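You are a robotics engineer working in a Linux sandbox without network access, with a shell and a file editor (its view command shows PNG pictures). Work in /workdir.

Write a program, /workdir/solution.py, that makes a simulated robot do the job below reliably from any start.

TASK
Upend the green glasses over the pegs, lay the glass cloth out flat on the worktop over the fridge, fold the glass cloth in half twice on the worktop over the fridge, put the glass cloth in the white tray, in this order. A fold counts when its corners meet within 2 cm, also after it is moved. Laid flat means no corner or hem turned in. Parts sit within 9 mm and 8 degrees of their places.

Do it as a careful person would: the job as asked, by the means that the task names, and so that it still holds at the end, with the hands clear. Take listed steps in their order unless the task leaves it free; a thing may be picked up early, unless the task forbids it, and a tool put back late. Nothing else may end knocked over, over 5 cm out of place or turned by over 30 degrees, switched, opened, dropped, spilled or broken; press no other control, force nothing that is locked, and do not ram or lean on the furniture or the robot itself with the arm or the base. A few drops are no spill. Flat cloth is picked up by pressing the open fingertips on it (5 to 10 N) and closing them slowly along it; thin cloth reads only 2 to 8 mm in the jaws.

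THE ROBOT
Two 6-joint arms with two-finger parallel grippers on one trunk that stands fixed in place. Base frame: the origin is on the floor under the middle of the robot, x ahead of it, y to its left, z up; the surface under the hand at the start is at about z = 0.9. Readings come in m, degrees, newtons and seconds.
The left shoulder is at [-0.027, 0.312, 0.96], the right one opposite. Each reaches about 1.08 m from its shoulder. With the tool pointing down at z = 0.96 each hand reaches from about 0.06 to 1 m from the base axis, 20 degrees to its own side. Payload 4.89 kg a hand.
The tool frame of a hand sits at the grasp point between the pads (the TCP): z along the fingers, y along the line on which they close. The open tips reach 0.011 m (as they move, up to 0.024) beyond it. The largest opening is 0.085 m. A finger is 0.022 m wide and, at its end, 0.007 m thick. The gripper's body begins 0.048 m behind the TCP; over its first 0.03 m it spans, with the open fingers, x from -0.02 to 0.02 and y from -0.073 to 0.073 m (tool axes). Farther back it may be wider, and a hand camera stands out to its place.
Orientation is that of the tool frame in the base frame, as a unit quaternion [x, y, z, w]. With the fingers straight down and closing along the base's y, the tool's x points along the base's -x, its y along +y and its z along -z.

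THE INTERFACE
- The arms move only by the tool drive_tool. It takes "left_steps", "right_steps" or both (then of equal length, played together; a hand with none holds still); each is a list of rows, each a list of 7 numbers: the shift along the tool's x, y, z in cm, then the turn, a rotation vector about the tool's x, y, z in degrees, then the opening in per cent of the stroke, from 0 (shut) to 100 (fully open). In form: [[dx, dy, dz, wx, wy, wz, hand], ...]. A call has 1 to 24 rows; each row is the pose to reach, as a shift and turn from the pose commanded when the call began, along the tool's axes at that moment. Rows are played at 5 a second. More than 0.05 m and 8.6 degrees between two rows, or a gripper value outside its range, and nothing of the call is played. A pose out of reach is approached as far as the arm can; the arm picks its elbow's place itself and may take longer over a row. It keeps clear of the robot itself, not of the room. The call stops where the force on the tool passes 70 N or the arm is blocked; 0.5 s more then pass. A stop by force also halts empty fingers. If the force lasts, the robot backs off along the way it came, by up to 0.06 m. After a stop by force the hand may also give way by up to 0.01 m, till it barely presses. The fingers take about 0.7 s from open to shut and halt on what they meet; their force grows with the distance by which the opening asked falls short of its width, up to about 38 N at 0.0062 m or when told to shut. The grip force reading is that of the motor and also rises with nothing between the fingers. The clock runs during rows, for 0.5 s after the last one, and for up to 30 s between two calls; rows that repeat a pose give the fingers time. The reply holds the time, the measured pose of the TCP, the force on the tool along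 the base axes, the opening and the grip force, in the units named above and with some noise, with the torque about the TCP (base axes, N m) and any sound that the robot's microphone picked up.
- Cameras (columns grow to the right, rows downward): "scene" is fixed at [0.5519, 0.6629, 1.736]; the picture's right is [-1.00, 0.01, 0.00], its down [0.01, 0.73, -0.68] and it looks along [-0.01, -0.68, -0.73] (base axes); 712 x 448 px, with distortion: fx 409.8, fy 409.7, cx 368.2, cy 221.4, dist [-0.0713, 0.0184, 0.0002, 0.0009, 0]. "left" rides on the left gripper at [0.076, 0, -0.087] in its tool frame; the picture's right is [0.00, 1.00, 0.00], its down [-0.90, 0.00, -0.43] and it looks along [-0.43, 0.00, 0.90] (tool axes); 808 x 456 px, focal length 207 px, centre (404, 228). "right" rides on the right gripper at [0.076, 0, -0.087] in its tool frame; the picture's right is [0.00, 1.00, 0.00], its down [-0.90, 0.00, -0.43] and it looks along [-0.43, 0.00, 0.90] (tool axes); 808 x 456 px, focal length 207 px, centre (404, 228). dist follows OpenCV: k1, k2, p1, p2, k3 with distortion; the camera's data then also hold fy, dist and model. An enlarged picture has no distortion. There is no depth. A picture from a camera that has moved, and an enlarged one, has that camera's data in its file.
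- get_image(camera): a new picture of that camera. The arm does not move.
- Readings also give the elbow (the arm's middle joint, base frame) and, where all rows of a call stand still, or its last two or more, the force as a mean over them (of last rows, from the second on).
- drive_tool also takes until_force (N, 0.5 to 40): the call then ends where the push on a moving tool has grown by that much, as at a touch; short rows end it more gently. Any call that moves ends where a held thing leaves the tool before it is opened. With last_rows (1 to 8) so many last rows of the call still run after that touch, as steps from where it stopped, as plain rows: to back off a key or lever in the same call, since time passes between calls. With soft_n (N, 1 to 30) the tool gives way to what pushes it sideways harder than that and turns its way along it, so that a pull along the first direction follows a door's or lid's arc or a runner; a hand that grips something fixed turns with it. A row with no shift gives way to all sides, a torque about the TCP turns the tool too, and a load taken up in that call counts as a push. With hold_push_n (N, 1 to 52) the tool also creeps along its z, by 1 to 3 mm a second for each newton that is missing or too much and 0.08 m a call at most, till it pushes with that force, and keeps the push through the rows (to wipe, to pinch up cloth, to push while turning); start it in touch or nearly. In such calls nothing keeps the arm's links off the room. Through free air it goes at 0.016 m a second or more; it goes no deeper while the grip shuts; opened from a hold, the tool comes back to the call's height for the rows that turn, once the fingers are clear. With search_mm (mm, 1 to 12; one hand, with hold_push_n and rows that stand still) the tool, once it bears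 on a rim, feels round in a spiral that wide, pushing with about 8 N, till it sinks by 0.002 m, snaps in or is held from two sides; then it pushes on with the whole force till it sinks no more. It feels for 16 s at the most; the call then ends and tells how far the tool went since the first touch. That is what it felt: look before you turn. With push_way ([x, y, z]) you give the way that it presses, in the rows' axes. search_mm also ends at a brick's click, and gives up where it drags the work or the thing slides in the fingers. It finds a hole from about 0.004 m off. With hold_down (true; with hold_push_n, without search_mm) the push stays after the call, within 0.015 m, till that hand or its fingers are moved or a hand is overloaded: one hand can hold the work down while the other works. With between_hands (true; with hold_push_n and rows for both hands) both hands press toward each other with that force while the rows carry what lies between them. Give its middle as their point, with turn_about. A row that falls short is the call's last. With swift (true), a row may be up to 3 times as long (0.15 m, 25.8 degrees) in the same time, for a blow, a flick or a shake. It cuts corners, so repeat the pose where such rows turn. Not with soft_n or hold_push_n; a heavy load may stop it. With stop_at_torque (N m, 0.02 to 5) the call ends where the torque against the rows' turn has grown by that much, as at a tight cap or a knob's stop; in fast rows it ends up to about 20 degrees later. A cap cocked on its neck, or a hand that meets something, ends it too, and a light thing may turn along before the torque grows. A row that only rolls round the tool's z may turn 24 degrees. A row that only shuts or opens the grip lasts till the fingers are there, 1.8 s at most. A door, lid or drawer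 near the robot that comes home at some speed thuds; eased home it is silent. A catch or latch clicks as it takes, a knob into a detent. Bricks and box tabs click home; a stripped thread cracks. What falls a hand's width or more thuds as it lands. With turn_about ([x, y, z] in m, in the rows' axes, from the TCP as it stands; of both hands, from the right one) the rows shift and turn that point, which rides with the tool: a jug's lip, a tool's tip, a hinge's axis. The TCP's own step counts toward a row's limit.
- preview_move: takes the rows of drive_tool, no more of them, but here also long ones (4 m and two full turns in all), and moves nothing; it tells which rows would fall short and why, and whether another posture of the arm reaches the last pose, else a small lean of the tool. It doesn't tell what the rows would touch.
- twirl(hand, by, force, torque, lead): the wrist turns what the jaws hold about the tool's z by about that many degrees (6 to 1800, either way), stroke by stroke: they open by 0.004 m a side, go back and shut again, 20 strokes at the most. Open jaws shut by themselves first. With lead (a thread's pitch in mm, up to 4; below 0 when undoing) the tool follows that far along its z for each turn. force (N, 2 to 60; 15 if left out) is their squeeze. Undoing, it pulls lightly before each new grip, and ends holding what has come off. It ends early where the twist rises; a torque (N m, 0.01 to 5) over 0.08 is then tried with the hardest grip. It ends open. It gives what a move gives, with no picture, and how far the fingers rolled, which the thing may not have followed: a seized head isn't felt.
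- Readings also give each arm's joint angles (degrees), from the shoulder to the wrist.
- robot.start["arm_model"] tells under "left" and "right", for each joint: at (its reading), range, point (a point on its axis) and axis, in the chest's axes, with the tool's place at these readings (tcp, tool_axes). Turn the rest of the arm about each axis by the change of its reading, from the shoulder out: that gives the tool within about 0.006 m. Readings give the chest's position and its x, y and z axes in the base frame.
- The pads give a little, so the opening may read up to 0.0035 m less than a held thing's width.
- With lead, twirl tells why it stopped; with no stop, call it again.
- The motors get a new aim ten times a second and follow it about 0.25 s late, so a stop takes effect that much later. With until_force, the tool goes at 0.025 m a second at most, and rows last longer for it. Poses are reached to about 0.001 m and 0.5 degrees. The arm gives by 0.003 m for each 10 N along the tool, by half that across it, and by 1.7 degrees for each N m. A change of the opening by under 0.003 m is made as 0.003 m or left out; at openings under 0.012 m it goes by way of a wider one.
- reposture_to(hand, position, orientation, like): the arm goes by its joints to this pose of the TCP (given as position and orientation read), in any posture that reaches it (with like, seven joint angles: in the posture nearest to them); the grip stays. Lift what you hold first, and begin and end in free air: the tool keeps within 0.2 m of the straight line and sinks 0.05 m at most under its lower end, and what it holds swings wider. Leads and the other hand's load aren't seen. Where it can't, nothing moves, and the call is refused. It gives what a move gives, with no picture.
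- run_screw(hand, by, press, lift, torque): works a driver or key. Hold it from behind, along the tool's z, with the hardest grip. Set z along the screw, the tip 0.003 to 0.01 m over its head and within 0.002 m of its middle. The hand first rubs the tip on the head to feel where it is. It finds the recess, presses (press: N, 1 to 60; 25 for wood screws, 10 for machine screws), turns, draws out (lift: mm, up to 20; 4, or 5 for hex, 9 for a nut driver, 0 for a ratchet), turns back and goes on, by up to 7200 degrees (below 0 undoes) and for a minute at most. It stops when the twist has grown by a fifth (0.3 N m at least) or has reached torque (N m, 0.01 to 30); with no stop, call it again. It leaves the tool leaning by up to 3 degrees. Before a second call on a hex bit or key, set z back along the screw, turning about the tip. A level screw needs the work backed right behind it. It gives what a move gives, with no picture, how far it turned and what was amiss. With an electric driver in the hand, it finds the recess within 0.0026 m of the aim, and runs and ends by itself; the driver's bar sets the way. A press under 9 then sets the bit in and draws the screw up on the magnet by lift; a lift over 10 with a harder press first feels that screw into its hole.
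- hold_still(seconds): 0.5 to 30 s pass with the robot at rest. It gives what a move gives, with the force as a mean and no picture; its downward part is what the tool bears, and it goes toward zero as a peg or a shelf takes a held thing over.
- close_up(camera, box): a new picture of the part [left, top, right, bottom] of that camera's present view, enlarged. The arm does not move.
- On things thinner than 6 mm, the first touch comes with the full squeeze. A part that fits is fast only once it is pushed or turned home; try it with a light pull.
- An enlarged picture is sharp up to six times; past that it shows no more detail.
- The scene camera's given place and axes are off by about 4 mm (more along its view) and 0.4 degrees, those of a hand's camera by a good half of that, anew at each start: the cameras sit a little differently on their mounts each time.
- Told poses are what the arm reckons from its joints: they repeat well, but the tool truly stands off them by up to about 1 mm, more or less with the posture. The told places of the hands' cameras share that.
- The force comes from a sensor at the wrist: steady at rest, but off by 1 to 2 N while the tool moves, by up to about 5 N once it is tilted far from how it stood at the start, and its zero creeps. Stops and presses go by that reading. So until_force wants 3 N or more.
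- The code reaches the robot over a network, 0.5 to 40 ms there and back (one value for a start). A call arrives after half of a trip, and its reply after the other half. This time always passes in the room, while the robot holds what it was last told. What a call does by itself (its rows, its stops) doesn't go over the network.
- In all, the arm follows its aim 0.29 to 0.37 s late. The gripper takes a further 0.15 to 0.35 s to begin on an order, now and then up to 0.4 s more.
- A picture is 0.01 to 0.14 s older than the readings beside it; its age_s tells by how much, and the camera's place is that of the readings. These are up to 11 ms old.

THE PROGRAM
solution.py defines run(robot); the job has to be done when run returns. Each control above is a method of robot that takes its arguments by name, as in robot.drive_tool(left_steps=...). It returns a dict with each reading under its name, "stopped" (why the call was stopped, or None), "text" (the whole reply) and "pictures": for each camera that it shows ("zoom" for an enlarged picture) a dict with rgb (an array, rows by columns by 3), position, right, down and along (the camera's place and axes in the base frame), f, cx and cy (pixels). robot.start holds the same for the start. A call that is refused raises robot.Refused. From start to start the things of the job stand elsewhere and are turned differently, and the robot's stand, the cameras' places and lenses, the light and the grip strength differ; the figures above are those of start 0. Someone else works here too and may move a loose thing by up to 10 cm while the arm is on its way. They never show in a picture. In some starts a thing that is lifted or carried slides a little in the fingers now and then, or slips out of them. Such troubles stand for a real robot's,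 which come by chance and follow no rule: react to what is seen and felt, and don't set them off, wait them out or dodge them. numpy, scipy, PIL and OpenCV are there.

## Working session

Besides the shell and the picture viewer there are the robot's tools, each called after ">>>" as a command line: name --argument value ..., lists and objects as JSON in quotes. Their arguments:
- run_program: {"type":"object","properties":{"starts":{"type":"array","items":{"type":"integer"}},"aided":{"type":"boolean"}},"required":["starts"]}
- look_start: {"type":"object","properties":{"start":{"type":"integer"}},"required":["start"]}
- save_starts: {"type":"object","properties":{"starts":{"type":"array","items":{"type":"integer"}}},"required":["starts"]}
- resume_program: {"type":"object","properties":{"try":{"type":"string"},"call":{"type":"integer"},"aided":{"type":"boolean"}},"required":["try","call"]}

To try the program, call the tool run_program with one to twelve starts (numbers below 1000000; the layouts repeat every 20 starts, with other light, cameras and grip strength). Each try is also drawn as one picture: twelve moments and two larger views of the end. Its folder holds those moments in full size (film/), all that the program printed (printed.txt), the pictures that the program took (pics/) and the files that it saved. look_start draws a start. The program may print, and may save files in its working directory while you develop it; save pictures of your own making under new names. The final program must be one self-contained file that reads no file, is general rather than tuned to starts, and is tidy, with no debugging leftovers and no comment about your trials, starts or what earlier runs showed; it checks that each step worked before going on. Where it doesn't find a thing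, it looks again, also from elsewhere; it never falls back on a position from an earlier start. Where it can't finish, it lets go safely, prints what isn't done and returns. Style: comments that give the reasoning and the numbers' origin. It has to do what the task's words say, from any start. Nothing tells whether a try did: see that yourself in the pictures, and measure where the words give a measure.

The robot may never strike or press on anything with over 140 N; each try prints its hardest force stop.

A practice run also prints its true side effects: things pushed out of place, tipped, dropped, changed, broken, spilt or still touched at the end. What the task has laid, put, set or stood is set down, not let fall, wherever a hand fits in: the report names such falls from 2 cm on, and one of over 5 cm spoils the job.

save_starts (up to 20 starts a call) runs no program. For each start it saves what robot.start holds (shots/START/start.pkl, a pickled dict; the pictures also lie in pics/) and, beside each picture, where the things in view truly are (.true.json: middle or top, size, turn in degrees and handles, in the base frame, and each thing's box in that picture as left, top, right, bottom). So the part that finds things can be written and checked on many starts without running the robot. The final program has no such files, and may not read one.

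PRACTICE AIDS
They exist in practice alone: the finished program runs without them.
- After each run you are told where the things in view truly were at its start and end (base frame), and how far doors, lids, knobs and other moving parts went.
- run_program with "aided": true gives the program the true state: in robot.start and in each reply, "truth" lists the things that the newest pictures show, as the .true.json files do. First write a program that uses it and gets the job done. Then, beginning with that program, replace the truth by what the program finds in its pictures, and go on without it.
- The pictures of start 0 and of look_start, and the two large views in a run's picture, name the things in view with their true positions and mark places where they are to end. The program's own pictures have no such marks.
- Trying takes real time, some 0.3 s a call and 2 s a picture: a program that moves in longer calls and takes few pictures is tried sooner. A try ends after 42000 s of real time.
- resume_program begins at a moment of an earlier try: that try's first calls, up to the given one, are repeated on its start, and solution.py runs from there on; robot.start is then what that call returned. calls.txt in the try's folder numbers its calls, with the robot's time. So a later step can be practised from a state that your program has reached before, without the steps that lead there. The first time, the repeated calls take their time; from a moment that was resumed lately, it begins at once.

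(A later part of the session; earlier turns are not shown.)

```bash
cd /workdir && sed -n 1,330p src/e_cloth.py
```

```text
# The cloth, measured flat; and where it is worked on: on the worktop over the fridge (x 0.32 to 0.82,
# y -0.24 to 0.36), as far from the peg board's side as the reach of both hands allows.
CLOTH_LENGTH, CLOTH_WIDTH = 0.44, 0.32
HANGING = np.array([0.5, 0.06, 0.36])
WORKTOP = Map((FRONT_EDGE, 0.83), (-0.58, 0.39))
LOOKOUTS = {"left": Pose([0.57, 0.21, 1.26], down()), "right": Pose([0.56, -0.23, 1.25], down())}
OVER_TRAY = Pose([0.47, -0.45, 1.15], down())
ASIDE = Pose([0.45, -0.3, 1.2], down(45))
SURVEY_BOXES = {"left": [104, 0, 604, 282], "right": [204, 0, 704, 282]}

# Two ways to take a corner, as (the hand's turn against the diagonal, depth along it, opening).
# Closed along the diagonal, the jaws raise a pleat from which the cloth hangs smooth, and which they can
# draw out again on the bare worktop. Closed across it, they fold the corner into a little fin and take
# all its layers; the tip stays at the fingers' edge, where it can be placed on other cloth.
PLEAT, BUNCH, PINCH_PUSH = (90, 0.042, 0.052), (0, 0.026, 0.066), 7
VARIANT = {"pleat": PLEAT, "dogleg": 0.03, "skew": 0.012}  # dev
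# Empty jaws read 0. A fresh pinch under 1.4 mm has only the hem's rim and will not last.
HOLDS_CLOTH, GOOD_PINCH = 0.0002, 0.0014
# By the number of layers: how far a hem is made to jut over the worktop's edge for a finger to get under
# it (one layer droops soonest; several never end quite flush), and how far behind it a red line runs.
OVERHANG, RED_LINE = {1: 0.016, 2: 0.019, 4: 0.023}, {1: 0.04, 2: 0.06, 4: None}
# Shut jaws read 0.7 mm and 0.85 mm for each layer; less than this means that some are missing.
THINNEST = {1: 0.001, 2: 0.002, 4: 0.003}
DOUBLED = 0.00215
# The jaws take it 4 mm off that edge and 22 mm inside its corners, pointing 35 degrees forward: more,
# and the elbows fold up.
GRIP_X, GRIP_INSIDE, SCOOP_TILT = FRONT_EDGE - 0.004, 0.022, 35
# Pressed with 9 N, the cloth follows the fingers to within 3 mm.
SHOVE_PUSH, SHOVE_LAG = 9, {1: 0.0, 2: 0.003, 4: 0.003}
# How much farther than their grip the laid corners come to lie: they drop forward as the fingers leave,
# and the inner of two layers has the shorter way round the bend.
RUN_ON = {1: 0.004, 2: 0.015}
SIGNS = {"left": 1, "right": -1}


class Hem:
    """Two hands that hold the ends of an edge and move as one.

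    `line` is the heading from the right hand to the left one, `twists` are the hands' yaws against it.
    """

    def __init__(self, grips, twists, leans=None):
        across = grips["left"] - grips["right"]
        self.middle, self.half = (grips["left"] + grips["right"]) / 2, norm(across) / 2
        self.line = 90 + wrapped(bearing(across) - 90)
        self.twists, self.leans = twists, leans or dict.fromkeys(SIDES, 0.0)

    def poses(self, middle, height, line=90.0, tilt=0.0, half=None):
        """Both hands, with their fingertips this high over the worktop; `tilt` leans them forward for reach."""
        return {side: fingertips_at(at(middle, TABLE + height) + sign * (half or self.half) * heading(line),
                                    spin(Y, -tilt) @ down(line + self.twists[side], self.leans[side]))
                for side, sign in zip(SIDES, (1, -1))}


def by_side(stations):
    return {side: [station[side] for station in stations] for side in stations[0]}


def lower_finger_at(place, R, opening):
    """The pose that puts the tip of a tilted hand's lower pad there."""
    return fingertips_at(place + opening / 2 * R[:, 1] * np.sign(R[2, 1]), R, opening)


class ClothWork:
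    """Spreads the cloth, folds it twice and lays it in the tray."""

    def __init__(self, body, tray, posts):
        self.body, self.tray, self.posts = body, tray, posts
        self.last_held, self.tried = [], []
        self.layers, self.ironed, self.pulled, self.slant = 1, 0, 0, 0.0
        self.reversals, self.kinked, self.facing = 0, False, False

    # Looking

    def withdraw(self):
        """Both hands to their lookouts, each turning the way round that leaves the most room."""
        body, options = self.body, []
        for turns in itertools.product((0, 180), repeat=2):
            ways = {}
            for side, turn in zip(SIDES, turns):
                raised = body.aim[side].shifted(max(0.0, TABLE + 0.14 - body.aim[side].p[2]) * Z)
                halfway = raised.toward(LOOKOUTS[side], 0.5)
                ways[side] = [raised, Pose(halfway.p, spin(Z, turn) @ halfway.R), LOOKOUTS[side]]
            options.append((min(body.room(ways, 0.03, self.posts), 0.01) - sum(turns) * 1e-5, len(options), ways))
        body.opening.update(left=0.0, right=0.0)
        body.go(**max(options)[2])

    def survey(self):
        """Look at the worktop with both hands' cameras, if need be from other places; None if no cloth is seen on it."""
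        body = self.body
        self.withdraw()
        for shift in ((0, 0, 0), (0.1, -0.1, 0), (-0.08, -0.16, -0.03)):
            if any(shift):
                body.go(**{side: LOOKOUTS[side].shifted(shift) for side in SIDES})
            pictures = [body.look(side, SURVEY_BOXES[side]) for side in SIDES]
            self.tray = find_tray(pictures[1:], self.tray)
            if self.tray is None:
                continue
            outline = pale_outline(pictures, WORKTOP, self.tray.covers(WORKTOP.xy, 0.035))
            if outline is not None:
                dev_sheet(body, Sheet(outline, pictures))  # dev
                return Sheet(outline, pictures)
        return None

    def curls_up(self, sheet):
        """Whether a near corner stands up by more than three times the 4 mm that the cameras' errors make."""
        return sheet.curl([sheet.pictures[0], self.body.look("right", [364, 0, 808, 250])]) > 0.012

    def sharpened(self, corner, pictures, reach):
        """The corner with its tip as near pictures show it, or None if it is not within reach of its old place."""
        area = Map.around(corner.p + 0.02 * corner.inward, reach + 0.05)
        outline = pale_outline(pictures, area, self.tray.covers(area.xy, 0.012))
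        if outline is None:
            return None
        seen = outline[np.argmin(outline @ corner.inward)]
        print("   tip", mm(corner.p), mm(seen))  # dev
        return corner.moved(seen) if norm(seen - corner.p) < reach else None

    # Gripping

    @staticmethod
    def approach(corner, yaw, grip):
        """Two places to look at a corner from, far enough apart to tell glare from cloth, and the way down on it."""
        _, depth, opening = grip
        return [fingertips_at(at(corner.p + inside * corner.inward, TABLE + height), down(yaw), opening)
                for inside, height in ((depth - 0.05, 0.14), (depth + 0.006, 0.085), (depth, 0.025), (depth, 0.006))]

    def pinch(self, corners, yaws, grip):
        """Look at the corners from close by, then press the open fingers down and close them slowly."""
        body = self.body
        self.tried += [corner.p for corner in corners.values()]
        for wider in (0, 0.012, 0.006):
            # Cloth that slid under the fingers rises more readily between wider ones.
            wide = (grip[0], grip[1] + wider / 2, grip[2] + wider)
            opening = wide[2]
            pictures = {side: [] for side in corners}
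            body.opening.update(dict.fromkeys(corners, opening))
            for station in (0, 1):
                body.go(**{side: self.approach(corner, yaws[side], wide)[station] for side, corner in corners.items()})
                for side in corners:
                    pictures[side].insert(0, body.look(side))
            seen = {side: self.sharpened(corner, pictures[side], 0.04) for side, corner in corners.items()}
            if None in seen.values():
                raise Trouble("a corner of the cloth is not where it was")
            corners = seen
            body.go(**{side: self.approach(corner, yaws[side], wide)[2:] for side, corner in corners.items()})
            self.work_jaws(corners, [opening] * 4 + [*np.arange(opening - 0.006, 0.011, -0.006), 0, 0], PINCH_PUSH)
            dev(body, "pinched")  # dev
            corners = {side: corner for side, corner in corners.items() if body.width(side) < GOOD_PINCH}
            if not corners:
                return
            self.work_jaws(corners, np.linspace(0.012, opening, 6), 3)
            body.go(**{side: body.aim[side].shifted(0.06 * Z) for side in corners})
        raise Trouble("the fingers do not catch the cloth")

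    def hopeless(self, corner):
        """Whether two tries at this place have come to nothing."""
        return sum(norm(corner.p - place) < 0.015 for place in self.tried) >= 2

    def work_jaws(self, sides, openings, push=None):
        """Move the jaws while the fingertips stay at their height, or keep pressing with `push`."""
        body = self.body
        tracks = {side: [(body.aim[side].back(tip(opening) - tip(body.opening[side])), opening) for opening in openings]
                  for side in sides}
        stopped = body.play(tracks, **({"hold_push_n": push} if push else {}))
        if stopped:
            raise Trouble(stopped)

    def holds(self, side):
        return self.body.opening[side] == 0 and HOLDS_CLOTH < self.body.width(side) < 0.025

    def check_hold(self):
        if not all(map(self.holds, SIDES)):
            raise Trouble("the cloth is not in the fingers")

    def carry(self, stations, step=0.03):
        self.body.go(step=step, **by_side(stations))
        self.check_hold()

    def stretch(self, hem, middle, height, longest, tilt=0.0):
        """Part the hands till the edge pulls; ease it by the 3 mm that each hand runs on after that."""
        body = self.body
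        body.play(body.tracks(by_side([hem.poses(middle, height, tilt=tilt, half=longest / 2)]), 0.0022), until_force=3)
        self.check_hold()
        hem.half = norm(body.fingertips("left") - body.fingertips("right")) / 2 - 0.003
        print("   span", round(2 * hem.half, 3), body.force("left"), body.force("right"))  # dev

    def let_go(self, opening=0.045):
        self.work_jaws(SIDES, [*np.linspace(0.012, opening, 4), opening, opening])
        self.body.go(step=0.025, **{side: self.body.aim[side].shifted(0.07 * Z) for side in SIDES})

    # Laying out flat

    def slide(self, sheet):
        """Press on the heap and draw it toward the worktop's middle: the corners that trail behind come open.

        Beyond about 0.24 m, half the cloth's diagonal, they would be drawn together again.
        """
        body, shift = self.body, np.array([0.49, 0.04]) - sheet.middle
        way, far = unit(shift), min(norm(shift), 0.24)
        start = sheet.middle - 0.03 * way + (0.05, 0)
        R = down(90 + wrapped(2 * (bearing(way) - 90)) / 2)
        body.opening["right"] = STROKE
        body.go(left=Pose([0.45, 0.42, 1.22], down()),
                right=[fingertips_at(at(start, TABLE + up), R, STROKE) for up in (0.17, 0.025)])
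        lengths = [0] * 7 + [*np.linspace(0.02, far, 12), far]
        body.play({"right": [(body.aim["right"].shifted(length * at(way, 0)), STROKE) for length in lengths]}, hold_push_n=3)

    def plan_hold(self, pairs, grip):
        """Of the ways to take a pair of corners, hang the cloth from them and drape it, the best one that has room.

        pairs holds (merit, a, b), where a's first edge leads to b.
        """
        options = []
        for (merit, a, b), left_holds_a, flips in itertools.product(pairs, (True, False), itertools.product((0, 180), repeat=2)):
            turn = abs(wrapped(bearing(a.p - b.p) + (-90 if left_holds_a else 90)))
            if turn < 120:
                # With its camera outside the corner a hand sees the tip best.
                options.append((merit - sum(flips) / 900 - turn / 400, a, b, left_holds_a, flips))
        for _, a, b, left_holds_a, flips in sorted(options, key=lambda option: -option[0]):
            corners = dict(zip(SIDES, (a, b) if left_holds_a else (b, a)))
            yaws = {side: wrapped(corners[side].heading + grip[0] + flip) for side, flip in zip(SIDES, flips)}
            hem = Hem({side: corner.p + grip[1] * corner.inward for side, corner in corners.items()}, {})
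            if hem.half < 0.09:
                continue
            for side, corner, back in zip(SIDES, corners.values(), (180, 0)):
                hem.twists[side] = yaws[side] - hem.line - wrapped(corner.edge(corner is a) + back - hem.line)
            rise = [hem.poses(hem.middle + share * (HANGING[:2] - hem.middle), up * HANGING[2], hem.line + turn * (90 - hem.line))
                    for share, up, turn in ((0, 0.17, 0), (0.5, 0.45, 0.1), (0.8, 0.72, 0.55), (1, 1, 1))]
            onward = by_side(rise + self.draping(hem, 0.175)[::3])
            ways = {side: self.approach(corners[side], yaws[side], grip)[::3] + onward[side] for side in SIDES}
            room = self.body.room(ways, grip[2], self.posts)
            if room > 0.012 and self.body.in_reach(ways, grip[2]):
                print("   option", left_holds_a, flips, round(hem.line), round(room, 3))  # dev
                return corners, yaws, hem, rise
        return None

    def neighbours(self, sheet):
        """Pairs of open corners that seem to share an edge, with their merits."""
        pairs = []
        for a, b in itertools.permutations([c for c in sheet.corners if c.free > 0.03 and not self.hopeless(c)], 2):
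            way = unit(b.p - a.p)
            facing = heading(a.edge(True))[:2] @ way - heading(b.edge(False))[:2] @ way
            # Neighbours are mirror images of each other. A long edge leaves less to hang, and what
            # is still amiss lies along the edge that was not held last.
            near = norm(b.p - a.p) < 0.025 + (CLOTH_LENGTH if a.long_first else CLOTH_WIDTH)
            if near and facing > (1.85 if a.long_first == b.long_first else -0.5):
                again = sum(norm(corner.p - place) < 0.08 for corner in (a, b) for place in self.last_held)
                pairs.append((facing + a.long_first + 40 * min(a.free, b.free, 0.06) - 0.7 * again, a, b))
        return pairs

    def far_ends(self, sheet):
        """Pairs of spurs far apart. Hung from any two corners, even opposite ones, the cloth bares the other two."""
        spurs = [spur for spur in sheet.spurs() if not self.hopeless(spur)]
        worth = {spur: 4 * (spur.free - 0.03) + 0.2 * any(norm(spur.p - corner.p) < 0.02 for corner in sheet.corners)
                 - 0.15 * any(norm(spur.p - place) < 0.08 for place in self.last_held) for spur in spurs}
        return [(10 * (norm(b.p - a.p) + worth[a] + worth[b]), a, b) for a, b in itertools.combinations(spurs, 2)
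                if norm(b.p - a.p) + worth[a] + worth[b] > 0.25]

    @staticmethod
    def draping(hem, half):
        """The way on which the hanging cloth is laid toward the robot; the span tells which edge is held.

        A hem that lands curled under stays so, for cloth clings to cloth; so it is first drawn along
        while it barely touches, and then laid down at 45 degrees.
        """
        start, y, drop, lean = (0.69, HANGING[1], CLOTH_WIDTH, 20) if half > 0.15 else (0.73, 0.1, CLOTH_LENGTH, 42)
        return [hem.poses((x, y), up, tilt=tilt, half=half) for x, up, tilt in (
            (start, drop, lean), (start - 0.1, drop - 0.08, lean / 2), (0.395, 0.05, 0), (0.35, 0.008, 0))]

    def spread(self, pairs, grip):
        """Hang the cloth from two corners and drape it over the worktop. False if no pair has room."""
        plan = self.plan_hold(pairs, grip)
        if plan is None:
            return False
        corners, yaws, hem, rise = plan
        self.pinch(corners, yaws, grip)
        self.carry(rise)
        self.stretch(hem, HANGING[:2], HANGING[2], 0.5)
        dev(self.body, "hang")  # dev
        self.carry(self.draping(hem, hem.half))
        dev(self.body, "laid")  # dev
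        self.last_held = [self.body.fingertips(side)[:2] for side in SIDES]
        self.let_go()
        return True

    @staticmethod
    def trail(side, yaw):
        """The ways on which one hand draws the hanging cloth out along the worktop, while the other keeps aside."""
        sign = 1 if side == "left" else -1
        R = down(wrapped(180 * round((yaw + 90 * sign) / 180) - 90 * sign))
        return {side: [fingertips_at(at(xy, TABLE + height), R) for xy, height in (((0.45, -0.08 * sign), 0.4), ((0.5, 0.29 * sign), 0.007))],
                SIDES[sign > 0]: [Pose([0.45, -0.42 * sign, 1.22], down())]}

    def lay_trail(self, side):
        ways = self.trail(side, bearing(-self.body.aim[side].R[:, 0]))
        self.body.go(**{other: way for other, way in ways.items() if other != side})
        self.body.go(**{side: ways[side]})
        self.last_held = [self.body.fingertips(side)[:2]]
        self.work_jaws([side], np.linspace(0.012, 0.045, 5))

    def draw_out(self, sheet):
        """Lift a heap by one spur and trail it out: what hangs lowest is always a corner."""
        for spur, side, flip in itertools.product(sheet.spurs(), SIDES, (0, 180)):
            yaw = wrapped(spur.heading + flip)
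            ways, lift = self.trail(side, yaw), fingertips_at(at(spur.p, TABLE + 0.15), down(yaw))
            ways[side][:0] = self.approach(spur, yaw, BUNCH)[::3] + [lift]
            if not self.hopeless(spur) and self.body.room(ways, BUNCH[2], self.posts) > 0.012:
                self.body.go(**{other: way for other, way in ways.items() if other != side})
                self.pinch({side: spur}, {side: yaw}, BUNCH)
                self.body.go(**{side: lift})
                return self.lay_trail(side)
        self.slide(sheet)

    def put_down(self):
        """After a mishap: lay down whatever the hands still hold, and let go."""
        body = self.body
        body.note(body.robot.hold_still(seconds=0.5))
        holding = [side for side in SIDES if self.holds(side)]
        if any(body.fingertips(side)[2] > TABLE + 0.03 or body.fingertips(side)[1] < -0.33 for side in holding):
            middle = np.mean([body.fingertips(side) for side in SIDES], 0)
            shifts = max(0.0, TABLE + 0.3 - middle[2]) * Z, np.array([0.5, 0.03, TABLE + 0.33]) - middle
            body.play(body.tracks({side: [body.aim[side].shifted(shift) for shift in shifts] for side in SIDES}))
            body.jaws(**{side: 0.03 for side in SIDES if side != holding[0]})
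            self.lay_trail(holding[0])
        body.jaws(**{side: max(body.opening[side], 0.03) for side in SIDES})

    def draw_in(self, sheet):
```

```bash
cd /workdir && sed -n 330,640p src/e_cloth.py
```

```text
    def draw_in(self, sheet):
        """Draw cloth that hangs over the front edge back onto the worktop, by its far end: pushed, it would ruck up."""
        place = sheet.far_hold()
        side = "left" if place[1] > 0 else "right"
        self.shove({side: (place, -90 * SIGNS[side])}, place, [(place + (0.06, 0), 0)])

    def iron(self, sheet):
        """Press by the far hem, push all the rest over the front edge and draw it back.

        Pleats and turned-in corners drop open as they hang. The hands press throughout: on its own, a
        cloth that overhangs by half slides off.
        """
        far = {"left": sheet.ends[3].p, "right": sheet.ends[2].p}
        self.shove_hem(far, -0.08, [(FRONT_EDGE + 0.145, HANGING[1])] * 2 + [(0.67, HANGING[1])])

    def pull_square(self, sheet):
        """Draw the shorter diagonal out. The weave keeps a slant, and a slanted cloth's corners cannot all meet.

        The first 4 mm of a pull only make the cloth taut; then each millimetre of slant takes 0.65 mm.
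        """
        self.slant = self.slant or sheet.slant()
        ends = (sheet.ends[0], sheet.ends[2]) if sheet.slant() > 0 else (sheet.ends[3], sheet.ends[1])
        pull = (0.004 + 0.65 * min(abs(sheet.slant()), 0.02)) / 2 * at(unit(ends[0].p - ends[1].p), 0)
        self.press({side: (end.p + 0.075 * end.inward, sheet.yaw - 90 * SIGNS[side]) for side, end in zip(SIDES, ends)})
        self.rub({side: [self.body.aim[side].shifted(sign * share * pull) for share in np.minimum(np.arange(1, 10) / 6, 1)]
                  for side, sign in SIGNS.items()})
        self.lift_off(SIDES)

    def flatten(self, sheet):
        """One step toward a cloth that lies flat with a long hem in front."""
        self.pulled, self.slant = 0, 0.0
        if sheet.middle[1] < -0.15 or sheet.outline[:, 1].min() < -0.33:
            self.slide(sheet)
        elif sheet.area > 0.6 * CLOTH_LENGTH * CLOTH_WIDTH and self.ironed < 6:
            # Each ironing leaves out the far hem, so the cloth is turned by two quarters before the next.
            if sheet.depth > sheet.width or self.ironed % 2:
                self.turn(sheet, -90, 0.1)
            else:
                self.iron(sheet)
            self.ironed += sheet.width > sheet.depth
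        elif sheet.overhangs:
            self.draw_in(sheet)
        elif self.spread(self.neighbours(sheet), VARIANT["pleat"]) or self.spread(self.far_ends(sheet), BUNCH):
            self.ironed = 0
        else:
            self.draw_out(sheet)

    # Shoving

    def press(self, presses):
        """Let the open hands sink on the cloth till they bear on it; presses holds each one's place and yaw."""
        body = self.body
        body.opening.update(dict.fromkeys(presses, STROKE))
        body.go(**{side: [fingertips_at(at(xy, TABLE + up), down(yaw), STROKE) for up in (0.07, 0.014)]
                   for side, (xy, yaw) in presses.items()})
        for _ in range(3):
            self.work_jaws(presses, [STROKE] * 6, SHOVE_PUSH)
            if all(body.force(side)[2] > SHOVE_PUSH / 2 for side in presses):
                return
        raise Trouble("the fingers do not reach the cloth")

    def rub(self, ways):
        stopped = self.body.play({side: [(pose, STROKE) for pose in way] for side, way in ways.items()}, hold_push_n=SHOVE_PUSH)
        if stopped:
            raise Trouble(stopped)

    def lift_off(self, sides):
        dev(self.body, "shoved")  # dev
        self.body.go(**{side: self.body.aim[side].shifted(0.07 * Z) for side in sides})

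    def shove(self, presses, pivot, way):
        """Press open fingertips on the cloth and slide it: its layers cling together better than to the wood.

        `way` lists where the cloth's point `pivot` goes, and its turn there.
        """
        def hands(place, turn):
            R = spin(Z, turn)
            return {side: fingertips_at(at(place, self.body.fingertips(side)[2]) + R @ at(xy - pivot, 0), R @ down(yaw), STROKE)
                    for side, (xy, yaw) in presses.items()}

        self.press(presses)
        steps = [np.r_[pivot, 0.0]]
        for place, turn in way:
            change = np.r_[place, turn] - steps[-1]
            count = math.ceil(max(norm(change[:2]) / 0.012, abs(change[2]) / (10 - 2.5 * len(presses)), 2))
            steps += list(steps[-1] + np.linspace(0, change, count + 1)[1:])
        for part in np.array_split(steps[1:] + steps[-1:], math.ceil(len(steps) / 24)):
            self.rub(by_side([hands(step[:2], step[2]) for step in part]))
        self.lift_off(presses)

    def shove_hem(self, ends, ahead, goals):
        """Press this far ahead of a hem, which runs from ends["right"] to ends["left"]; slide its middle to the goals, square."""
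        middle, across = (ends["left"] + ends["right"]) / 2, ends["left"] - ends["right"]
        line, half = bearing(across), norm(across) / 2
        inside = middle + ahead * heading(line - 90)[:2]
        if half > 0.13:
            presses = {side: (inside + sign * (half - 0.06) * unit(across), line + 90 + 90 * sign) for side, sign in SIGNS.items()}
        else:
            presses = {"left": (inside, line - 90)}
            self.body.go(right=ASIDE)
        self.shove(presses, middle, [(goal, wrapped(90 - line)) for goal in goals])

    def jut(self, ends, goal, leans, layers):
        """Shove the near hem's middle to the goal, over the worktop's edge; gives its ends, and the cameras' errors along x."""
        body, half = self.body, norm(ends["left"] - ends["right"]) / 2
        for _ in range(3):
            way = goal - (ends["left"] + ends["right"]) / 2
            swerve = [goal + (0.03, -VARIANT["dogleg"] * np.sign(self.slant))] if layers == 1 and way[0] < -0.03 and VARIANT["dogleg"] else []
            self.shove_hem(ends, 0.09, swerve + [goal + SHOVE_LAG[layers] * unit(way)])
            body.go(**{side: fingertips_at(at((FRONT_EDGE + 0.005, goal[1] + sign * (half - GRIP_INSIDE)), TABLE + 0.08),
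                                           down(-90 * sign, max(leans[side], 0)), STROKE) for side, sign in SIGNS.items()})
            seen = {side: find_overhang(body.look(side, [204, 60, 604, 286]), goal + (0, sign * half), sign, RED_LINE[layers])
                    for side, sign in SIGNS.items()}
            if None in seen.values():
                raise Trouble("the hem does not lie over the worktop's edge")
            ends, errors = [{side: seen[side][i] for side in SIDES} for i in (0, 1)]
            dev(body, f"edge {mm(errors.values())} {mm(ends['left'])} {mm(ends['right'])}")  # dev
            if all(-0.008 < x < 0.005 and abs(abs(y) - half) < 0.02 for x, y in (end - goal for end in ends.values())):
                break
        return ends, errors

    # Folding

    def scoop(self, ends, leans):
        """Take the jutting hem by its faces at both ends; None if the jaws have missed a layer."""
        body = self.body
        grips = {side: np.array([GRIP_X, ends[side][1] - sign * GRIP_INSIDE]) for side, sign in SIGNS.items()}
        hem = Hem(grips, {"left": -180, "right": 0}, leans)
        axes = {side: pose.R for side, pose in hem.poses(hem.middle, 0, tilt=SCOOP_TILT).items()}
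        # A drooping corner would be tucked in from below, so a wide hem is lifted farther in and followed outward.
        inward = 0.045 if hem.half > 0.15 else 0.0

        def fingers(back, up, inside=0.0, opening=STROKE):
            return {side: lower_finger_at(at(grips[side] - (back, sign * inside), TABLE + up), axes[side], opening)
                    for side, sign in SIGNS.items()}

        # The lower fingers sink in front of the hem, go under it and lift it.
        body.go(**by_side([fingers(0.035, 0.025, inward), fingers(0.035, -0.01, inward)]))
        body.go(step=0.012, **by_side([fingers(0.025, -0.031, inward), fingers(0.002, -0.031, inward)]))
        body.go(step=0.006, **by_side([fingers(0.001, 0, inward), fingers(0.001, 0), fingers(0, 0.004)]))
        openings = [*np.arange(STROKE - 0.008, 0.012, -0.008), 0, 0, 0]
        body.play({side: [(fingers(0, 0.004, 0, opening)[side], opening) for opening in openings] for side in SIDES})
        dev(body, "scooped")  # dev
        if min(map(body.width, SIDES)) > THINNEST[self.layers]:
            return hem
        self.slip_out(0.05, (-0.03, 0, 0))
        return None

    def take_hem(self, sheet, y, leans):
        """Shove the near hem over the worktop's edge at y, take it and draw it taut; also gives what `jut` gives."""
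        ends = sheet.near_ends()
        for more in (0, 0.005, 0.01):
            self.body.opening.update(left=STROKE, right=STROKE)
            ends, errors = self.jut(ends, np.array([FRONT_EDGE - OVERHANG[self.layers] - more, y]), leans, self.layers)
            hem = self.scoop(ends, leans)
            if hem:
                self.carry([hem.poses(hem.middle + (0.015, 0), 0.04, tilt=20)], 0.02)
                self.stretch(hem, hem.middle + (0.015, 0), 0.04, 2 * hem.half + 0.06, 20)
                return hem, ends, errors
        raise Trouble("the jaws do not get all the cloth's layers")

    def slip_out(self, opening, by):
        """Open with the lower finger at rest, and draw the fingers out from under the hem: `by` is ahead, outward and up."""
        body = self.body
        lower = {side: body.aim[side].back(-tip(0)) for side in SIDES}
        body.play({side: [(lower_finger_at(pose.p, pose.R, opening), opening)] * 3 for side, pose in lower.items()})
        body.go(step=0.008, **{side: body.aim[side].shifted(np.multiply(by, (1, sign, 1))) for side, sign in SIGNS.items()})
        body.go(**{side: body.aim[side].shifted(0.08 * Z) for side in SIDES})

    def fold(self, sheet):
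        """Bring the near hem over the top onto the far one."""
        body, layers, width, half = self.body, self.layers, sheet.width, sheet.depth / 2
        # A wide hem has to lie about the robot's middle, for the elbows' sake.
        leans = dict.fromkeys(SIDES, -8 if width > 0.35 else 0 if width > 0.2 else 12)
        hem, ends, errors = self.take_hem(sheet, 0.085 - 0.16 * width, leans)
        if layers == 1 and self.reversals < 2 and max(map(body.width, SIDES)) > DOUBLED:
            self.ironed, self.kinked = 0, True
            self.slip_out(0.05, (-0.03, 0, 0))
            raise Trouble("a corner is doubled over in the jaws")
        # The hands go round the crease-to-be, each on a spoke as long as the upper half that is not in its
        # jaws; 10 mm more go into the bend. With the crease drawn back to x = 0.37, they end in reach.
        crease, line = np.array([0.37, hem.middle[1] + (layers == 1) * VARIANT["skew"] * np.sign(self.slant)]), 90.0
        spokes = {side: half + 0.01 - (GRIP_X - ends[side][0]) for side in SIDES}

        def over(ahead, up, tilt, short=0.0, height=0.0):
            forward = heading(line - 90)
            return {side: pose.shifted(spokes[side] * (ahead * forward + up * Z) - short * forward)
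                    for side, pose in hem.poses(crease, height, line, tilt).items()}

        self.carry([over(-0.78, 0.49, 5)], 0.015)
        dev(body, "drawn")  # dev
        self.carry([over(-0.38, 0.735, 8), over(0.04, 1, 0)], 0.02)
        lying = {}
        for side, sign in SIGNS.items():
            guess = Corner(crease + (half, sign * width / 2), -135 * sign)
            lying[side] = self.sharpened(guess, [body.look_at(side, guess.p)], 0.04) or guess
        left, right = [lying[side].p - (errors[side], 0) for side in SIDES]
        line = bearing(left - right)
        crease = (left + right) / 2 - half * heading(line - 90)[:2]
        dev(body, "apex")  # dev
        short = 0.01 + RUN_ON[layers]
        self.carry([over(0.32, 0.7, -15), over(1, 0, -35, short + 0.005, 0.04)], 0.02)
        # The first crease, on the left, is a roll up to 15 mm high; a finger that brushes it drags the layers along.
        low = over(1, 0, -45, short, 0.009 + 0.003 * layers)
        self.carry([{**low, "left": low["left"].shifted(0.012 * (layers - 1) * Z)}], 0.01)
        dev(body, "down")  # dev
        self.slip_out(0.024, (0.012, 0.038, 0.008))
        dev(body, "released")  # dev

    def turn(self, sheet, degrees, y):
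        """Turn the cloth on the worktop, by a quarter or a half, so that it ends square and clear of the front edge."""
        half, axis = max(sheet.sides) / 2, sheet.yaw + (90 if sheet.width > sheet.depth else 0)
        if half > 0.18:
            # The left hand takes the end that is on the left before the turn, or will be after it.
            arm = (half - 0.065) * heading(axis if sheet.width > sheet.depth else axis + 180)[:2]
            presses = {side: (sheet.middle + sign * arm, axis) for side, sign in SIGNS.items()}
        else:
            presses = {"left": (sheet.middle, axis - 90)}
            self.body.go(right=ASIDE)
        self.shove(presses, sheet.middle, [((max(FRONT_EDGE + half + 0.025, 0.45), y), degrees - sheet.yaw)])

    # Into the tray

    def put_in_tray(self, sheet):
        """Carry the packet by the edge with its loose corners, and lay it in from the tray's far end.

        The wall is right beside the tray, so both hands lean away from it.
        """
        body, free = self.body, max(sheet.sides) - 0.019
        hem = self.take_hem(sheet, -0.06, {"left": 24, "right": 0})[0]

        def over(ahead, up, tilt):
            place = self.tray.middle + (ahead - free / 2 + 0.019, 0.004) @ self.tray.axes
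            return hem.poses(place, up, 90 + self.tray.yaw, tilt)

        self.carry([hem.poses(hem.middle + (0.05, 0), 0.13, tilt=15), hem.poses(hem.middle + (0.15, -0.03), free + 0.06, tilt=15)])
        dev(body, "hanging")  # dev
        hem.leans = {"left": 40, "right": -27}
        self.carry([hem.poses((0.52, -0.27), free + 0.06, tilt=25)])
        self.tray = find_tray([body.look("right")], self.tray)
        print("   tray", mm(self.tray.middle))  # dev
        self.carry([over(free + 0.012, free + 0.055, 35)])
        dev(body, "over")  # dev
        self.carry([over(free + 0.012, free + 0.02, 35), over(0.6 * free, 0.7 * free, 35), over(0.035, 0.06, 25)], 0.02)
        dev(body, "sinking")  # dev
        self.carry([over(0.006, 0.016, 20)], 0.01)
        dev(body, "laid")  # dev
        self.slip_out(0.03, (-0.018, 0, 0.016))
        body.go(left=[body.aim["left"].shifted([0, 0.2, 0.1]), Pose([0.45, 0.15, 1.2], down())])
        body.go(right=Pose([0.5, -0.4, 1.15], down(60)))
        dev(body, "end")  # dev

    def lies_in_tray(self):
        self.body.go(right=OVER_TRAY)
        picture = self.body.look("right", [164, 20, 644, 291])
        self.tray = find_tray([picture], self.tray)
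        return self.tray is not None and cloth_in(self.tray, picture)

    def step(self, sheet):
        """Do the next thing that the cloth's state calls for; True once it lies in the tray."""
        wide = sheet.width > sheet.depth
        if self.layers > 1 and sheet.overhangs:
            self.draw_in(sheet)
        elif self.layers > 1 and not sheet.is_folded(self.layers):
            say("fold spoilt", self.layers, mm(sheet.sides), round(sheet.area / 0.1408, 3))  # dev
            self.layers, self.ironed, self.facing = 1, 0, False
        elif self.layers == 1 and not (wide and sheet.is_flat()):
            self.flatten(sheet)
        elif self.layers == 1 and not self.pulled and self.reversals < 2 and (self.kinked or self.curls_up(sheet)):
            # A kinked corner flops over when it is scooped up; under the fold it does no harm.
            say("   reversed")  # dev
            self.reversals, self.kinked = self.reversals + 1, False
            self.turn(sheet, -90, 0.1)
        elif self.layers == 1 and self.pulled < 2 and abs(sheet.slant()) > 0.005:
            self.pulled += 1
            self.pull_square(sheet)
        elif self.layers == 2 and wide:
            self.turn(sheet, -90, 0.06)
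        elif self.layers < 4:
            print("== fold%d" % self.layers)  # dev
            self.fold(sheet)
            self.layers *= 2
        elif wide or not self.facing:
            print("== tray")  # dev
            # The loose corners lie at the far side after the fold.
            self.turn(sheet, 90 if wide else 180, -0.03)
            self.facing = True
        else:
            self.put_in_tray(sheet)
            return self.lies_in_tray()
        return False

    def finish(self):
        """Look and act in turns till the cloth lies in the tray; an undisturbed job takes about twelve of them."""
        for _ in range(VARIANT.get("turns", 40)):
            try:
                sheet = self.survey()
                if sheet is None:
                    break
                if self.step(sheet):
                    return
            except Trouble as trouble:
                say("   mishap", str(trouble)[:50], round(self.body.last["time"]))  # dev
                self.put_down()
        else:
            raise Trouble("the cloth does not come right")
        if self.layers < 4 or not self.lies_in_tray():
            raise Trouble("the cloth or the tray is not in sight")
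```

```bash
cd /workdir && cat src/c_sight.py
```

```text
class Map:
    """A level patch of the room as a raster: rows run along x, columns along y."""

    def __init__(self, xs, ys, cell=0.001):
        self.origin, self.cell = np.array([xs[0], ys[0]], float), cell
        self.xy = np.stack(np.meshgrid(np.arange(*xs, cell), np.arange(*ys, cell), indexing="ij"), -1)

    @classmethod
    def around(cls, xy, half, cell=0.001):
        return cls((xy[0] - half, xy[0] + half), (xy[1] - half, xy[1] + half), cell)

    def places(self, cells):
        return self.origin + self.cell * np.asarray(cells, float)

    def disc(self, radius):
        size = 2 * round(radius / self.cell) + 1
        return cv2.getStructuringElement(cv2.MORPH_ELLIPSE, (size, size))


# The wood's grain reads up to 0.3 in paleness, the cloth in the shade 0.55.
CLOTH_LIKE = 0.44
SAMPLES = Map((FRONT_EDGE + 0.02, 0.98), (-0.56, 0.38), 0.005).xy


def against_wood(picture):
    """How much yellower and how much redder than the bare worktop each pixel is, whatever the light's colour."""
    yellow, red = [picture.sample(tone, SAMPLES, TABLE) for tone in picture.tones[1:]]
    # The wood is the reddest large surface; the cloth may cover more than half of what is seen.
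    wood = red >= np.nanpercentile(red, 65) if np.isfinite(red).any() else np.ones(red.shape, bool)
    return picture.tones[1] - np.median(yellow[wood]), picture.tones[2] - np.median(red[wood])


def paleness(picture):
    """0 on the wood and about 1 on the cloth and the tray, which are 0.25 less yellow."""
    return against_wood(picture)[0] / -0.25


def clothness(picture):
    """Paleness without the lamps' sheen, which adds white to the wood's yellow where the cloth covers it up."""
    pale, light = paleness(picture), np.exp(2.2 * picture.tones[0])
    seen = picture.sample(pale, SAMPLES, TABLE)
    white = np.median(seen[seen > 0.75]) if (seen > 0.75).any() else 1.0
    yellow = (light * (1 - np.exp(2.2 * 0.25 * (pale - white)))).astype(np.float32)
    # The sheen is up to 0.1 rad across; round it the wood shows how much yellow the light gives there.
    window = np.ones((int(0.2 * picture.K[0, 0]) | 1,) * 2, np.uint8)
    wood = np.maximum(cv2.dilate(cv2.GaussianBlur(yellow, (0, 0), 3), window), 0.3 * light)
    return np.where(yellow > 0.55 * wood, 0, pale)


def greenness(picture):
    """0 on the wood, the cloth and the wall; 1 where green glass adds 0.2 of yellow over red."""
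    yellow, red = against_wood(picture)
    return (yellow - red) / 0.2


class Box:
    """Where a box-shaped thing stands. `size` is its length, its width and the levels of its top and its widest part's foot."""

    def __init__(self, size, x, y, yaw):
        self.size, self.middle, self.yaw = size, np.array([x, y], float), yaw
        self.axes = np.array([heading(yaw)[:2], heading(yaw + 90)[:2]])

    def covers(self, xy, margin):
        return (np.abs((xy - self.middle) @ self.axes.T) < np.array(self.size[:2]) / 2 + margin).all(-1)

    def peg(self, index):
        return self.middle + PEG_STEPS[index] * self.axes[0]

    def contrast(self, views):
        """The mean step across its outline in the views (picture, image that is 1 on the thing), side by side."""
        steps = []
        for axis, sign in itertools.product((0, 1), (1, -1)):
            out, half = sign * self.axes[axis], self.size[axis] / 2
            edge = self.middle + half * out + np.linspace(-0.42, 0.42, 24)[:, None] * self.size[1 - axis] * self.axes[1 - axis]
            probes = edge + np.array([-0.005, -0.003, -0.001, 0.001, 0.003, 0.005])[:, None, None] * out
            for picture, image in views:
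                faces_camera = (picture.p[:2] - self.middle) @ out > half
                seen = picture.sample(image, probes, self.size[3 if faces_camera else 2])
                steps.append(np.nan_to_num(seen[:3].mean(0) - seen[3:].mean(0)).mean())
        return float(np.mean(steps))


def find_box(views, size, area, yaws, known):
    """The box whose outline stands out best. One that is `known` stays unless another place fits clearly better."""
    with np.errstate(invalid="ignore"):
        layers = np.array([picture.sample(image, area.xy, size[2]) for picture, image in views])
        plan = np.nan_to_num(np.nansum(layers - 0.5, 0) / np.isfinite(layers).sum(0)).astype(np.float32)
    patch, options = Map.around((0, 0), 0.2, area.cell).xy + area.cell / 2, []
    for yaw in yaws:
        inner, outline, outer = [Box(size, 0, 0, yaw).covers(patch, margin) for margin in (-0.016, 0, 0.016)]
        fit = cv2.filter2D(plan, -1, (2.0 * outline - inner - outer).astype(np.float32), borderType=cv2.BORDER_CONSTANT)
        options.append((fit.max(), *area.places(np.unravel_index(fit.argmax(), fit.shape)), yaw))
    start = np.array(max(options)[1:])
    best = optimize.minimize(lambda place: -Box(size, *place).contrast(views), start, method="Nelder-Mead",
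                             options={"initial_simplex": start + np.eye(4, 3) * (0.004, 0.004, 1.5), "maxfev": 120})
    found = Box(size, *best.x)
    if known is not None and (-best.fun < max(0.2, 2 * known.contrast(views)) or norm(found.middle - known.middle) < 0.012):
        return known
    return found if -best.fun > 0.2 else None


def find_board(pictures, known=None):
    """The peg board is 0.09 yellower than the worktop; what lies behind glass tells nothing."""
    views = []
    for picture in pictures:
        yellow, red = against_wood(picture)
        views.append((picture, np.where(red < -0.1, np.nan, np.clip(yellow / 0.09, 0, 1))))
    return find_box(views, BOARD, Map((0.55, 1.06), (-0.6, 0.15), 0.004), range(-130, -49, 4), known)


def find_tray(pictures, known=None):
    views = [(picture, np.clip(paleness(picture), 0, 1)) for picture in pictures]
    return find_box(views, TRAY, Map((FRONT_EDGE, 0.85), (SIDE_WALL, -0.15), 0.004), range(-32, 33, 4), known)


def rims(picture, area):
    """How well a glass's rim fits at each place: a thin dark ring, 0.14 m over the worktop."""
    dark = np.minimum(cv2.morphologyEx(picture.tones[0], cv2.MORPH_BLACKHAT, np.ones((7, 7), np.uint8)) / 0.12, 1)
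    dark = np.nan_to_num(picture.sample(dark, area.xy, TABLE + GLASS_HEIGHT))
    # The camera's place is only known to a few millimetres, which makes the ring up to 1 mm larger or smaller.
    on = [ring_mean(dark, radius - 0.0007, radius + 0.0007) for radius in RIM_RADIUS + np.arange(-0.0015, 0.0016, 0.0005)]
    return np.max(on, 0) - (ring_mean(dark, 0.016, 0.0195) + ring_mean(dark, 0.027, 0.03)) / 2


def ring_mean(plan, inner, outer):
    """The mean over a ring round each place of a millimetre raster."""
    radius = np.hypot(*np.mgrid[-30:31, -30:31]) / 1000
    ring = ((radius >= inner) & (radius < outer)).astype(np.float32)
    return cv2.filter2D(plan, -1, ring / ring.sum(), borderType=cv2.BORDER_CONSTANT)


def find_glasses(pictures, board):
    """Where glasses stand off the board: rims with green inside."""
    area, found = Map((0.4, 0.9), (SIDE_WALL, 0.15)), []
    for picture in pictures:
        fit = rims(picture, area)
        green = np.nan_to_num(picture.sample(np.clip(greenness(picture), 0, 2), area.xy, TABLE + GLASS_HEIGHT))
        for cell in np.argwhere((fit > 0.5) & (ring_mean(green, 0, RIM_RADIUS) > 0.4) & (fit == ndimage.maximum_filter(fit, 31))):
            if not board.covers(area.places(cell), 0.012):
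                found.append((fit[tuple(cell)], area.places(cell)))
    glasses = []
    for fit, xy in sorted(found, key=lambda item: -item[0]):
        if all(norm(xy - other) > 2 * GLASS_RADIUS - 0.004 for other in glasses):
            glasses.append(xy)
    return glasses


def seen_bare(pictures, peg):
    """Whether the pictures show this peg, and none of them shows green glass over it."""
    greens = [picture.sample(greenness(picture), peg + 0.01 * RING[None], level)
              for picture in pictures for level in (BOARD_TOP + 0.03, PEG_TOP - 0.01)]
    return sum(np.isfinite(green).all() for green in greens) >= 2 and not any((green > 1).mean() > 0.3 for green in greens)


def find_rim(picture, xy):
    """The middle of a rim within 12 mm of this place, or None."""
    area = Map.around(xy, 0.045)
    fit = np.where(np.linalg.norm(area.xy - xy, axis=-1) < 0.012, rims(picture, area), 0)
    return area.places(np.unravel_index(fit.argmax(), fit.shape)) if fit.max() > 0.38 else None


def outline_of(mask, area):
    """The outline of a mask's largest patch, anticlockwise from above, in metres."""
    contours = cv2.findContours(mask.astype(np.uint8), cv2.RETR_EXTERNAL, cv2.CHAIN_APPROX_NONE)[0]
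    if not contours:
        return None
    points = area.places(max(contours, key=cv2.contourArea)[:, 0, ::-1])
    return points if cv2.contourArea(points.astype(np.float32), True) > 0 else points[::-1]


def line_through(points):
    along_x, along_y, x, y = cv2.fitLine(points.astype(np.float32), cv2.DIST_L1, 0, 1e-4, 1e-3).ravel()
    return np.array([x, y], float), np.array([along_x, along_y], float)


def cross(a, b):
    return a[..., 0] * b[..., 1] - a[..., 1] * b[..., 0]


class Corner:
    """A corner's tip and the heading into it; its first edge lies clockwise of the second, by `angle`.

    `free` is how far both edges run straight, which tells how much of it lies open.
    """

    def __init__(self, tip_xy, inward, angle=90.0, long_first=None, free=0.0):
        self.p, self.heading, self.angle = np.array(tip_xy[:2], float), inward, angle
        self.long_first, self.free, self.inward = long_first, free, heading(inward)[:2]

    def edge(self, first):
        return self.heading + (-0.5 if first else 0.5) * self.angle

    def moved(self, tip_xy):
        return Corner(tip_xy, self.heading, self.angle, self.long_first, self.free)


def true_corner(outline, index, pictures):
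    """The cloth's own corner at this point of its outline, or None where folds make the bend.

    The red lines are 40 mm apart. One runs along each long edge, and the first cross line lies 20 mm
    from the short edge: so the lines tell an own corner, and which of its edges is the long one.
    """
    point, reach = outline[index], np.arange(7, 36)
    lines = [line_through(outline[(index + s * reach) % len(outline)]) for s in (1, -1)]
    u, v = [way * np.sign(way @ (on - point)) for on, way in lines]
    angle = math.degrees(math.atan2(cross(u, v), u @ v))
    if not 62 < angle < 118:
        return None
    meet = lines[0][0] + u * cross(lines[1][0] - lines[0][0], v) / cross(u, v)
    if norm(meet - point) > 0.011:
        return None
    steps = np.arange(0.006, 0.05, 0.001)
    patch = meet + steps[:, None, None] * u + steps[None, :, None] * v
    for picture in sorted(pictures, key=lambda picture: norm(picture.p[:2] - point)):
        red = picture.sample(picture.tones[2], patch, TABLE + 0.002)
        if np.isnan(red).any():
            continue
        # Along each edge: how much redder it gets about 20 mm from the corner than about 40 mm from it.
        first, second = [np.mean(band[np.abs(steps - 0.02) < 0.007].max(0) - band[np.abs(steps - 0.04) < 0.007].max(0))
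                         for band in (red[:, steps < 0.034], red.T[:, steps < 0.034])]
        if first * second < 0 and min(abs(first), abs(second)) > 0.045:
            edges = [outline[(index + s * np.arange(7, 90)) % len(outline)] - meet for s in (1, -1)]
            free = min((edge @ way)[np.cumsum(np.abs(cross(edge, way)) > 0.007) == 0].max(initial=0)
                       for edge, way in zip(edges, (u, v)))
            return Corner((meet + point) / 2, bearing(u + v), angle, bool(first > 0), free)
    return None


class Sheet:
    """The cloth as it lies: its outline, the box round it, and those of its own corners that lie open."""

    def __init__(self, outline, pictures):
        self.outline, self.pictures = outline, pictures
        self.area = cv2.contourArea(outline.astype(np.float32))
        middle, _, angle = cv2.minAreaRect(outline.astype(np.float32))
        self.middle, self.yaw = np.array(middle, float), (angle + 45) % 90 - 45
        # Anticlockwise: near left, near right, far right, far left.
        self.ends = [Corner(outline[np.argmin(outline @ heading(inward)[:2])], inward)
                     for inward in self.yaw - 45 + 90 * np.arange(4)]
        self.sides = np.array([norm(self.ends[(i + 1) % 4].p - self.ends[i].p) for i in range(4)])
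        self.width, self.depth = self.sides[0::2].mean(), self.sides[1::2].mean()
        self.overhangs = (outline[:, 0] < FRONT_EDGE + 0.0105).sum() > 40
        ahead, behind = np.roll(outline, -18, 0) - outline, np.roll(outline, 18, 0) - outline
        bend = np.arctan2(cross(ahead, behind), (ahead * behind).sum(1)) % (2 * math.pi)
        sharp = np.flatnonzero((bend < math.radians(130)) & (bend == ndimage.minimum_filter1d(bend, 41, mode="wrap")))
        self.corners = []
        for corner in filter(None, (true_corner(outline, i, pictures) for i in sharp)):
            if all(norm(corner.p - known.p) > 0.02 for known in self.corners):
                self.corners.append(corner)

    def near_ends(self):
        return {side: end.p for side, end in zip(SIDES, self.ends)}

    def spurs(self):
        """Where the outline juts out, the farthest from the middle first: these are often corners, though bunched up."""
        ahead, behind = np.roll(self.outline, -50, 0), np.roll(self.outline, 50, 0)
        inward = (ahead + behind) / 2 - self.outline
        jut = np.linalg.norm(inward, axis=1) * np.sign(cross(ahead - self.outline, behind - self.outline))
        jut = ndimage.gaussian_filter1d(jut, 2, mode="wrap")
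        peaks = np.flatnonzero((jut > 0.018) & (jut == ndimage.maximum_filter1d(jut, 81, mode="wrap")))
        spurs = [Corner(self.outline[i], bearing(inward[i]), 0.0, free=jut[i]) for i in peaks]
        return sorted(spurs, key=lambda spur: -norm(spur.p - self.middle))

    def far_hold(self):
        """The farthest place on it, within reach, where open fingers (0.1 m across) both bear on it, or nearly."""
        mask = np.zeros(WORKTOP.xy.shape[:2], np.uint8)
        cv2.fillPoly(mask, [np.round((self.outline - WORKTOP.origin) / WORKTOP.cell).astype(np.int32)[:, ::-1].copy()], 1)
        depth = ndimage.distance_transform_edt(mask) * WORKTOP.cell
        merit = np.minimum(depth, 0.06) + 0.05 * (depth - np.abs(WORKTOP.xy[..., 0] - 0.66))
        return WORKTOP.places(np.unravel_index(merit.argmax(), merit.shape))

    def slant(self):
        """By how much the far hem lies to the left of where it would be in a rectangle."""
        near, far = self.ends[0].p + self.ends[1].p, self.ends[2].p + self.ends[3].p
        return (far - near) / 2 @ unit(self.ends[0].p - self.ends[1].p + self.ends[3].p - self.ends[2].p)

    def curl(self, pictures):
        """How much higher than the far corners a near one stands, from a left and a right picture.

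        The two cameras are about as far apart as they are high, so a raised tip seems shifted by its height.
        """
        shifts = []
        for end in self.ends:
            area = Map.around(end.p + 0.02 * end.inward, 0.07)
            outlines = [pale_outline([picture], area, np.zeros(area.xy.shape[:2], bool)) for picture in pictures]
            left, right = [end.p if outline is None else outline[np.argmin(outline @ end.inward)] for outline in outlines]
            shifts.append(right[1] - left[1])
        print("   curl", mm(shifts))  # dev
        return max(shifts[:2]) - np.mean(shifts[2:])

    def is_folded(self, layers):
        """It has the size of a half or a quarter: the outline shows no layer that stands out by more than 2 cm."""
        size = np.array([CLOTH_WIDTH / 2, 2 * CLOTH_LENGTH / layers])
        return (np.abs(np.sort(self.sides) - np.repeat(size, 2) + 0.005) < 0.022).all() and 0.9 < self.area / size.prod() < 1.08

    def is_flat(self):
        """All four corners lie open, and no hem is turned in: the outline keeps to their straight joins."""
        corners = np.array([end.p for end in self.ends])
        dents = [cv2.pointPolygonTest(corners.astype(np.float32), tuple(map(float, p)), True) for p in self.outline[::5]]
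        print("   dent", round(1000 * max(dents)), round(1000 * min(dents)))  # dev
        full = np.sort(self.sides) > np.repeat([CLOTH_WIDTH, CLOTH_LENGTH], 2) - 0.028
        return (len(self.corners) == 4 and self.area > 0.925 * CLOTH_LENGTH * CLOTH_WIDTH and full.all() and max(dents) < 0.02
                and (corners > (0.325, -0.235)).all() and (corners < (0.815, 0.355)).all())


def pale_outline(pictures, area, without):
    """The largest pale patch in the first picture; the others fill its blind spots and rule out the lamp's glare."""
    views = [picture.sample(clothness(picture), area.xy, TABLE + 0.002) for picture in pictures]
    pale, possible = views[0], ~without & (area.xy[..., 0] > FRONT_EDGE + 0.009)
    for view in views[1:]:
        possible &= cv2.dilate((~(view < CLOTH_LIKE)).astype(np.uint8), area.disc(0.004)) > 0
        pale = np.where(np.isnan(pale), view, pale)
    mask = cv2.morphologyEx(((pale > CLOTH_LIKE) & possible).astype(np.uint8), cv2.MORPH_CLOSE, area.disc(0.002))
    outline = outline_of(cv2.morphologyEx(mask, cv2.MORPH_OPEN, area.disc(0.002)), area)
    return outline if outline is not None and len(outline) > 100 else None


def cloth_in(tray, picture):
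    """The folded cloth's red lines fill the tray's floor, and nothing pale lies on the wood round the rim."""
    area = Map.around(tray.middle, 0.19)
    lines = cv2.morphologyEx(np.nan_to_num(picture.sample(picture.tones[2], area.xy, TABLE + 0.014)), cv2.MORPH_TOPHAT, area.disc(0.006))
    # The lines are 40 mm apart, so that no place on the cloth is more than 20 mm from one.
    covered = cv2.morphologyEx((lines > 0.06).astype(np.uint8), cv2.MORPH_CLOSE, area.disc(0.03))[tray.covers(area.xy, -0.025)].mean()
    around = tray.covers(area.xy, 0.04) & ~tray.covers(area.xy, 0.012) & (area.xy > (FRONT_EDGE + 0.025, tray.middle[1] - 0.05)).all(-1)
    outside = (picture.sample(clothness(picture), area.xy, TRAY_TOP)[around] > CLOTH_LIKE).mean()
    print("   in tray", round(covered, 2), round(outside, 3))  # dev
    return covered > 0.6 and outside < 0.05


def steepest_rise(places, lines):
    """Where the rows of `lines` rise most steeply, and by how much in 3 mm, going by the median of what is seen."""
    profile = np.ma.median(np.ma.masked_invalid(lines), 0).filled(np.nan)
    slope = np.nan_to_num(ndimage.gaussian_filter1d(profile, 2, order=1, mode="nearest"))
    return float(places[slope.argmax()]), 6 * slope.max()


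def find_overhang(picture, corner, outward, line):
    """Where a corner that juts over the worktop's edge would lie if it did not droop, and the camera's error along x.

    The worktop's edge is at a known place, which gives that error. The hem itself is hard to tell from the
    floor, so it is reckoned from the red line that runs `line` behind it. None if the edges are not seen.
    """
    xs, outs = FRONT_EDGE + np.arange(-0.03, 0.08, 0.0005), np.arange(-0.07, 0.07, 0.0005)
    places = np.stack(np.meshgrid(xs, corner[1] + outward * outs, indexing="ij"), -1)
    yellow, red = [picture.sample(tone, places, level) for tone, level in zip(picture.tones[1:], (TABLE, TABLE + 0.003))]
    # The side hem is sought right behind the edge, or farther in where a lamp's sheen bleaches the wood.
    rises = [steepest_rise(outs, yellow[np.abs(xs - FRONT_EDGE - behind) < 0.008]) for behind in (0.016, 0.034, 0.052, 0.07)]
    side, border = max(rises, key=lambda rise: min(rise[1], 0.12))
    edge, wood = steepest_rise(xs, yellow[:, outs > min(side + 0.012, 0.06)].T)
    print("   over", round(wood, 2), round(border, 2), round(1000 * side))  # dev
    if min(wood, border) < 0.05 or abs(edge - FRONT_EDGE) > 0.012 or abs(side) > 0.045:
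        return None
    hem, error = corner[0], edge - FRONT_EDGE
    if line:
        near = np.abs(xs - error - hem - line) < 0.019
        profile = np.ma.masked_invalid(red[near][:, np.abs(outs - side + 0.026) < 0.012]).mean(1).filled(0)
        profile = ndimage.gaussian_filter1d(profile - np.median(profile), 3)
        hem = xs[near][profile.argmax()] - error - line if profile.max() > 0.03 else hem
    return np.array([hem, corner[1] + outward * side]), error
```

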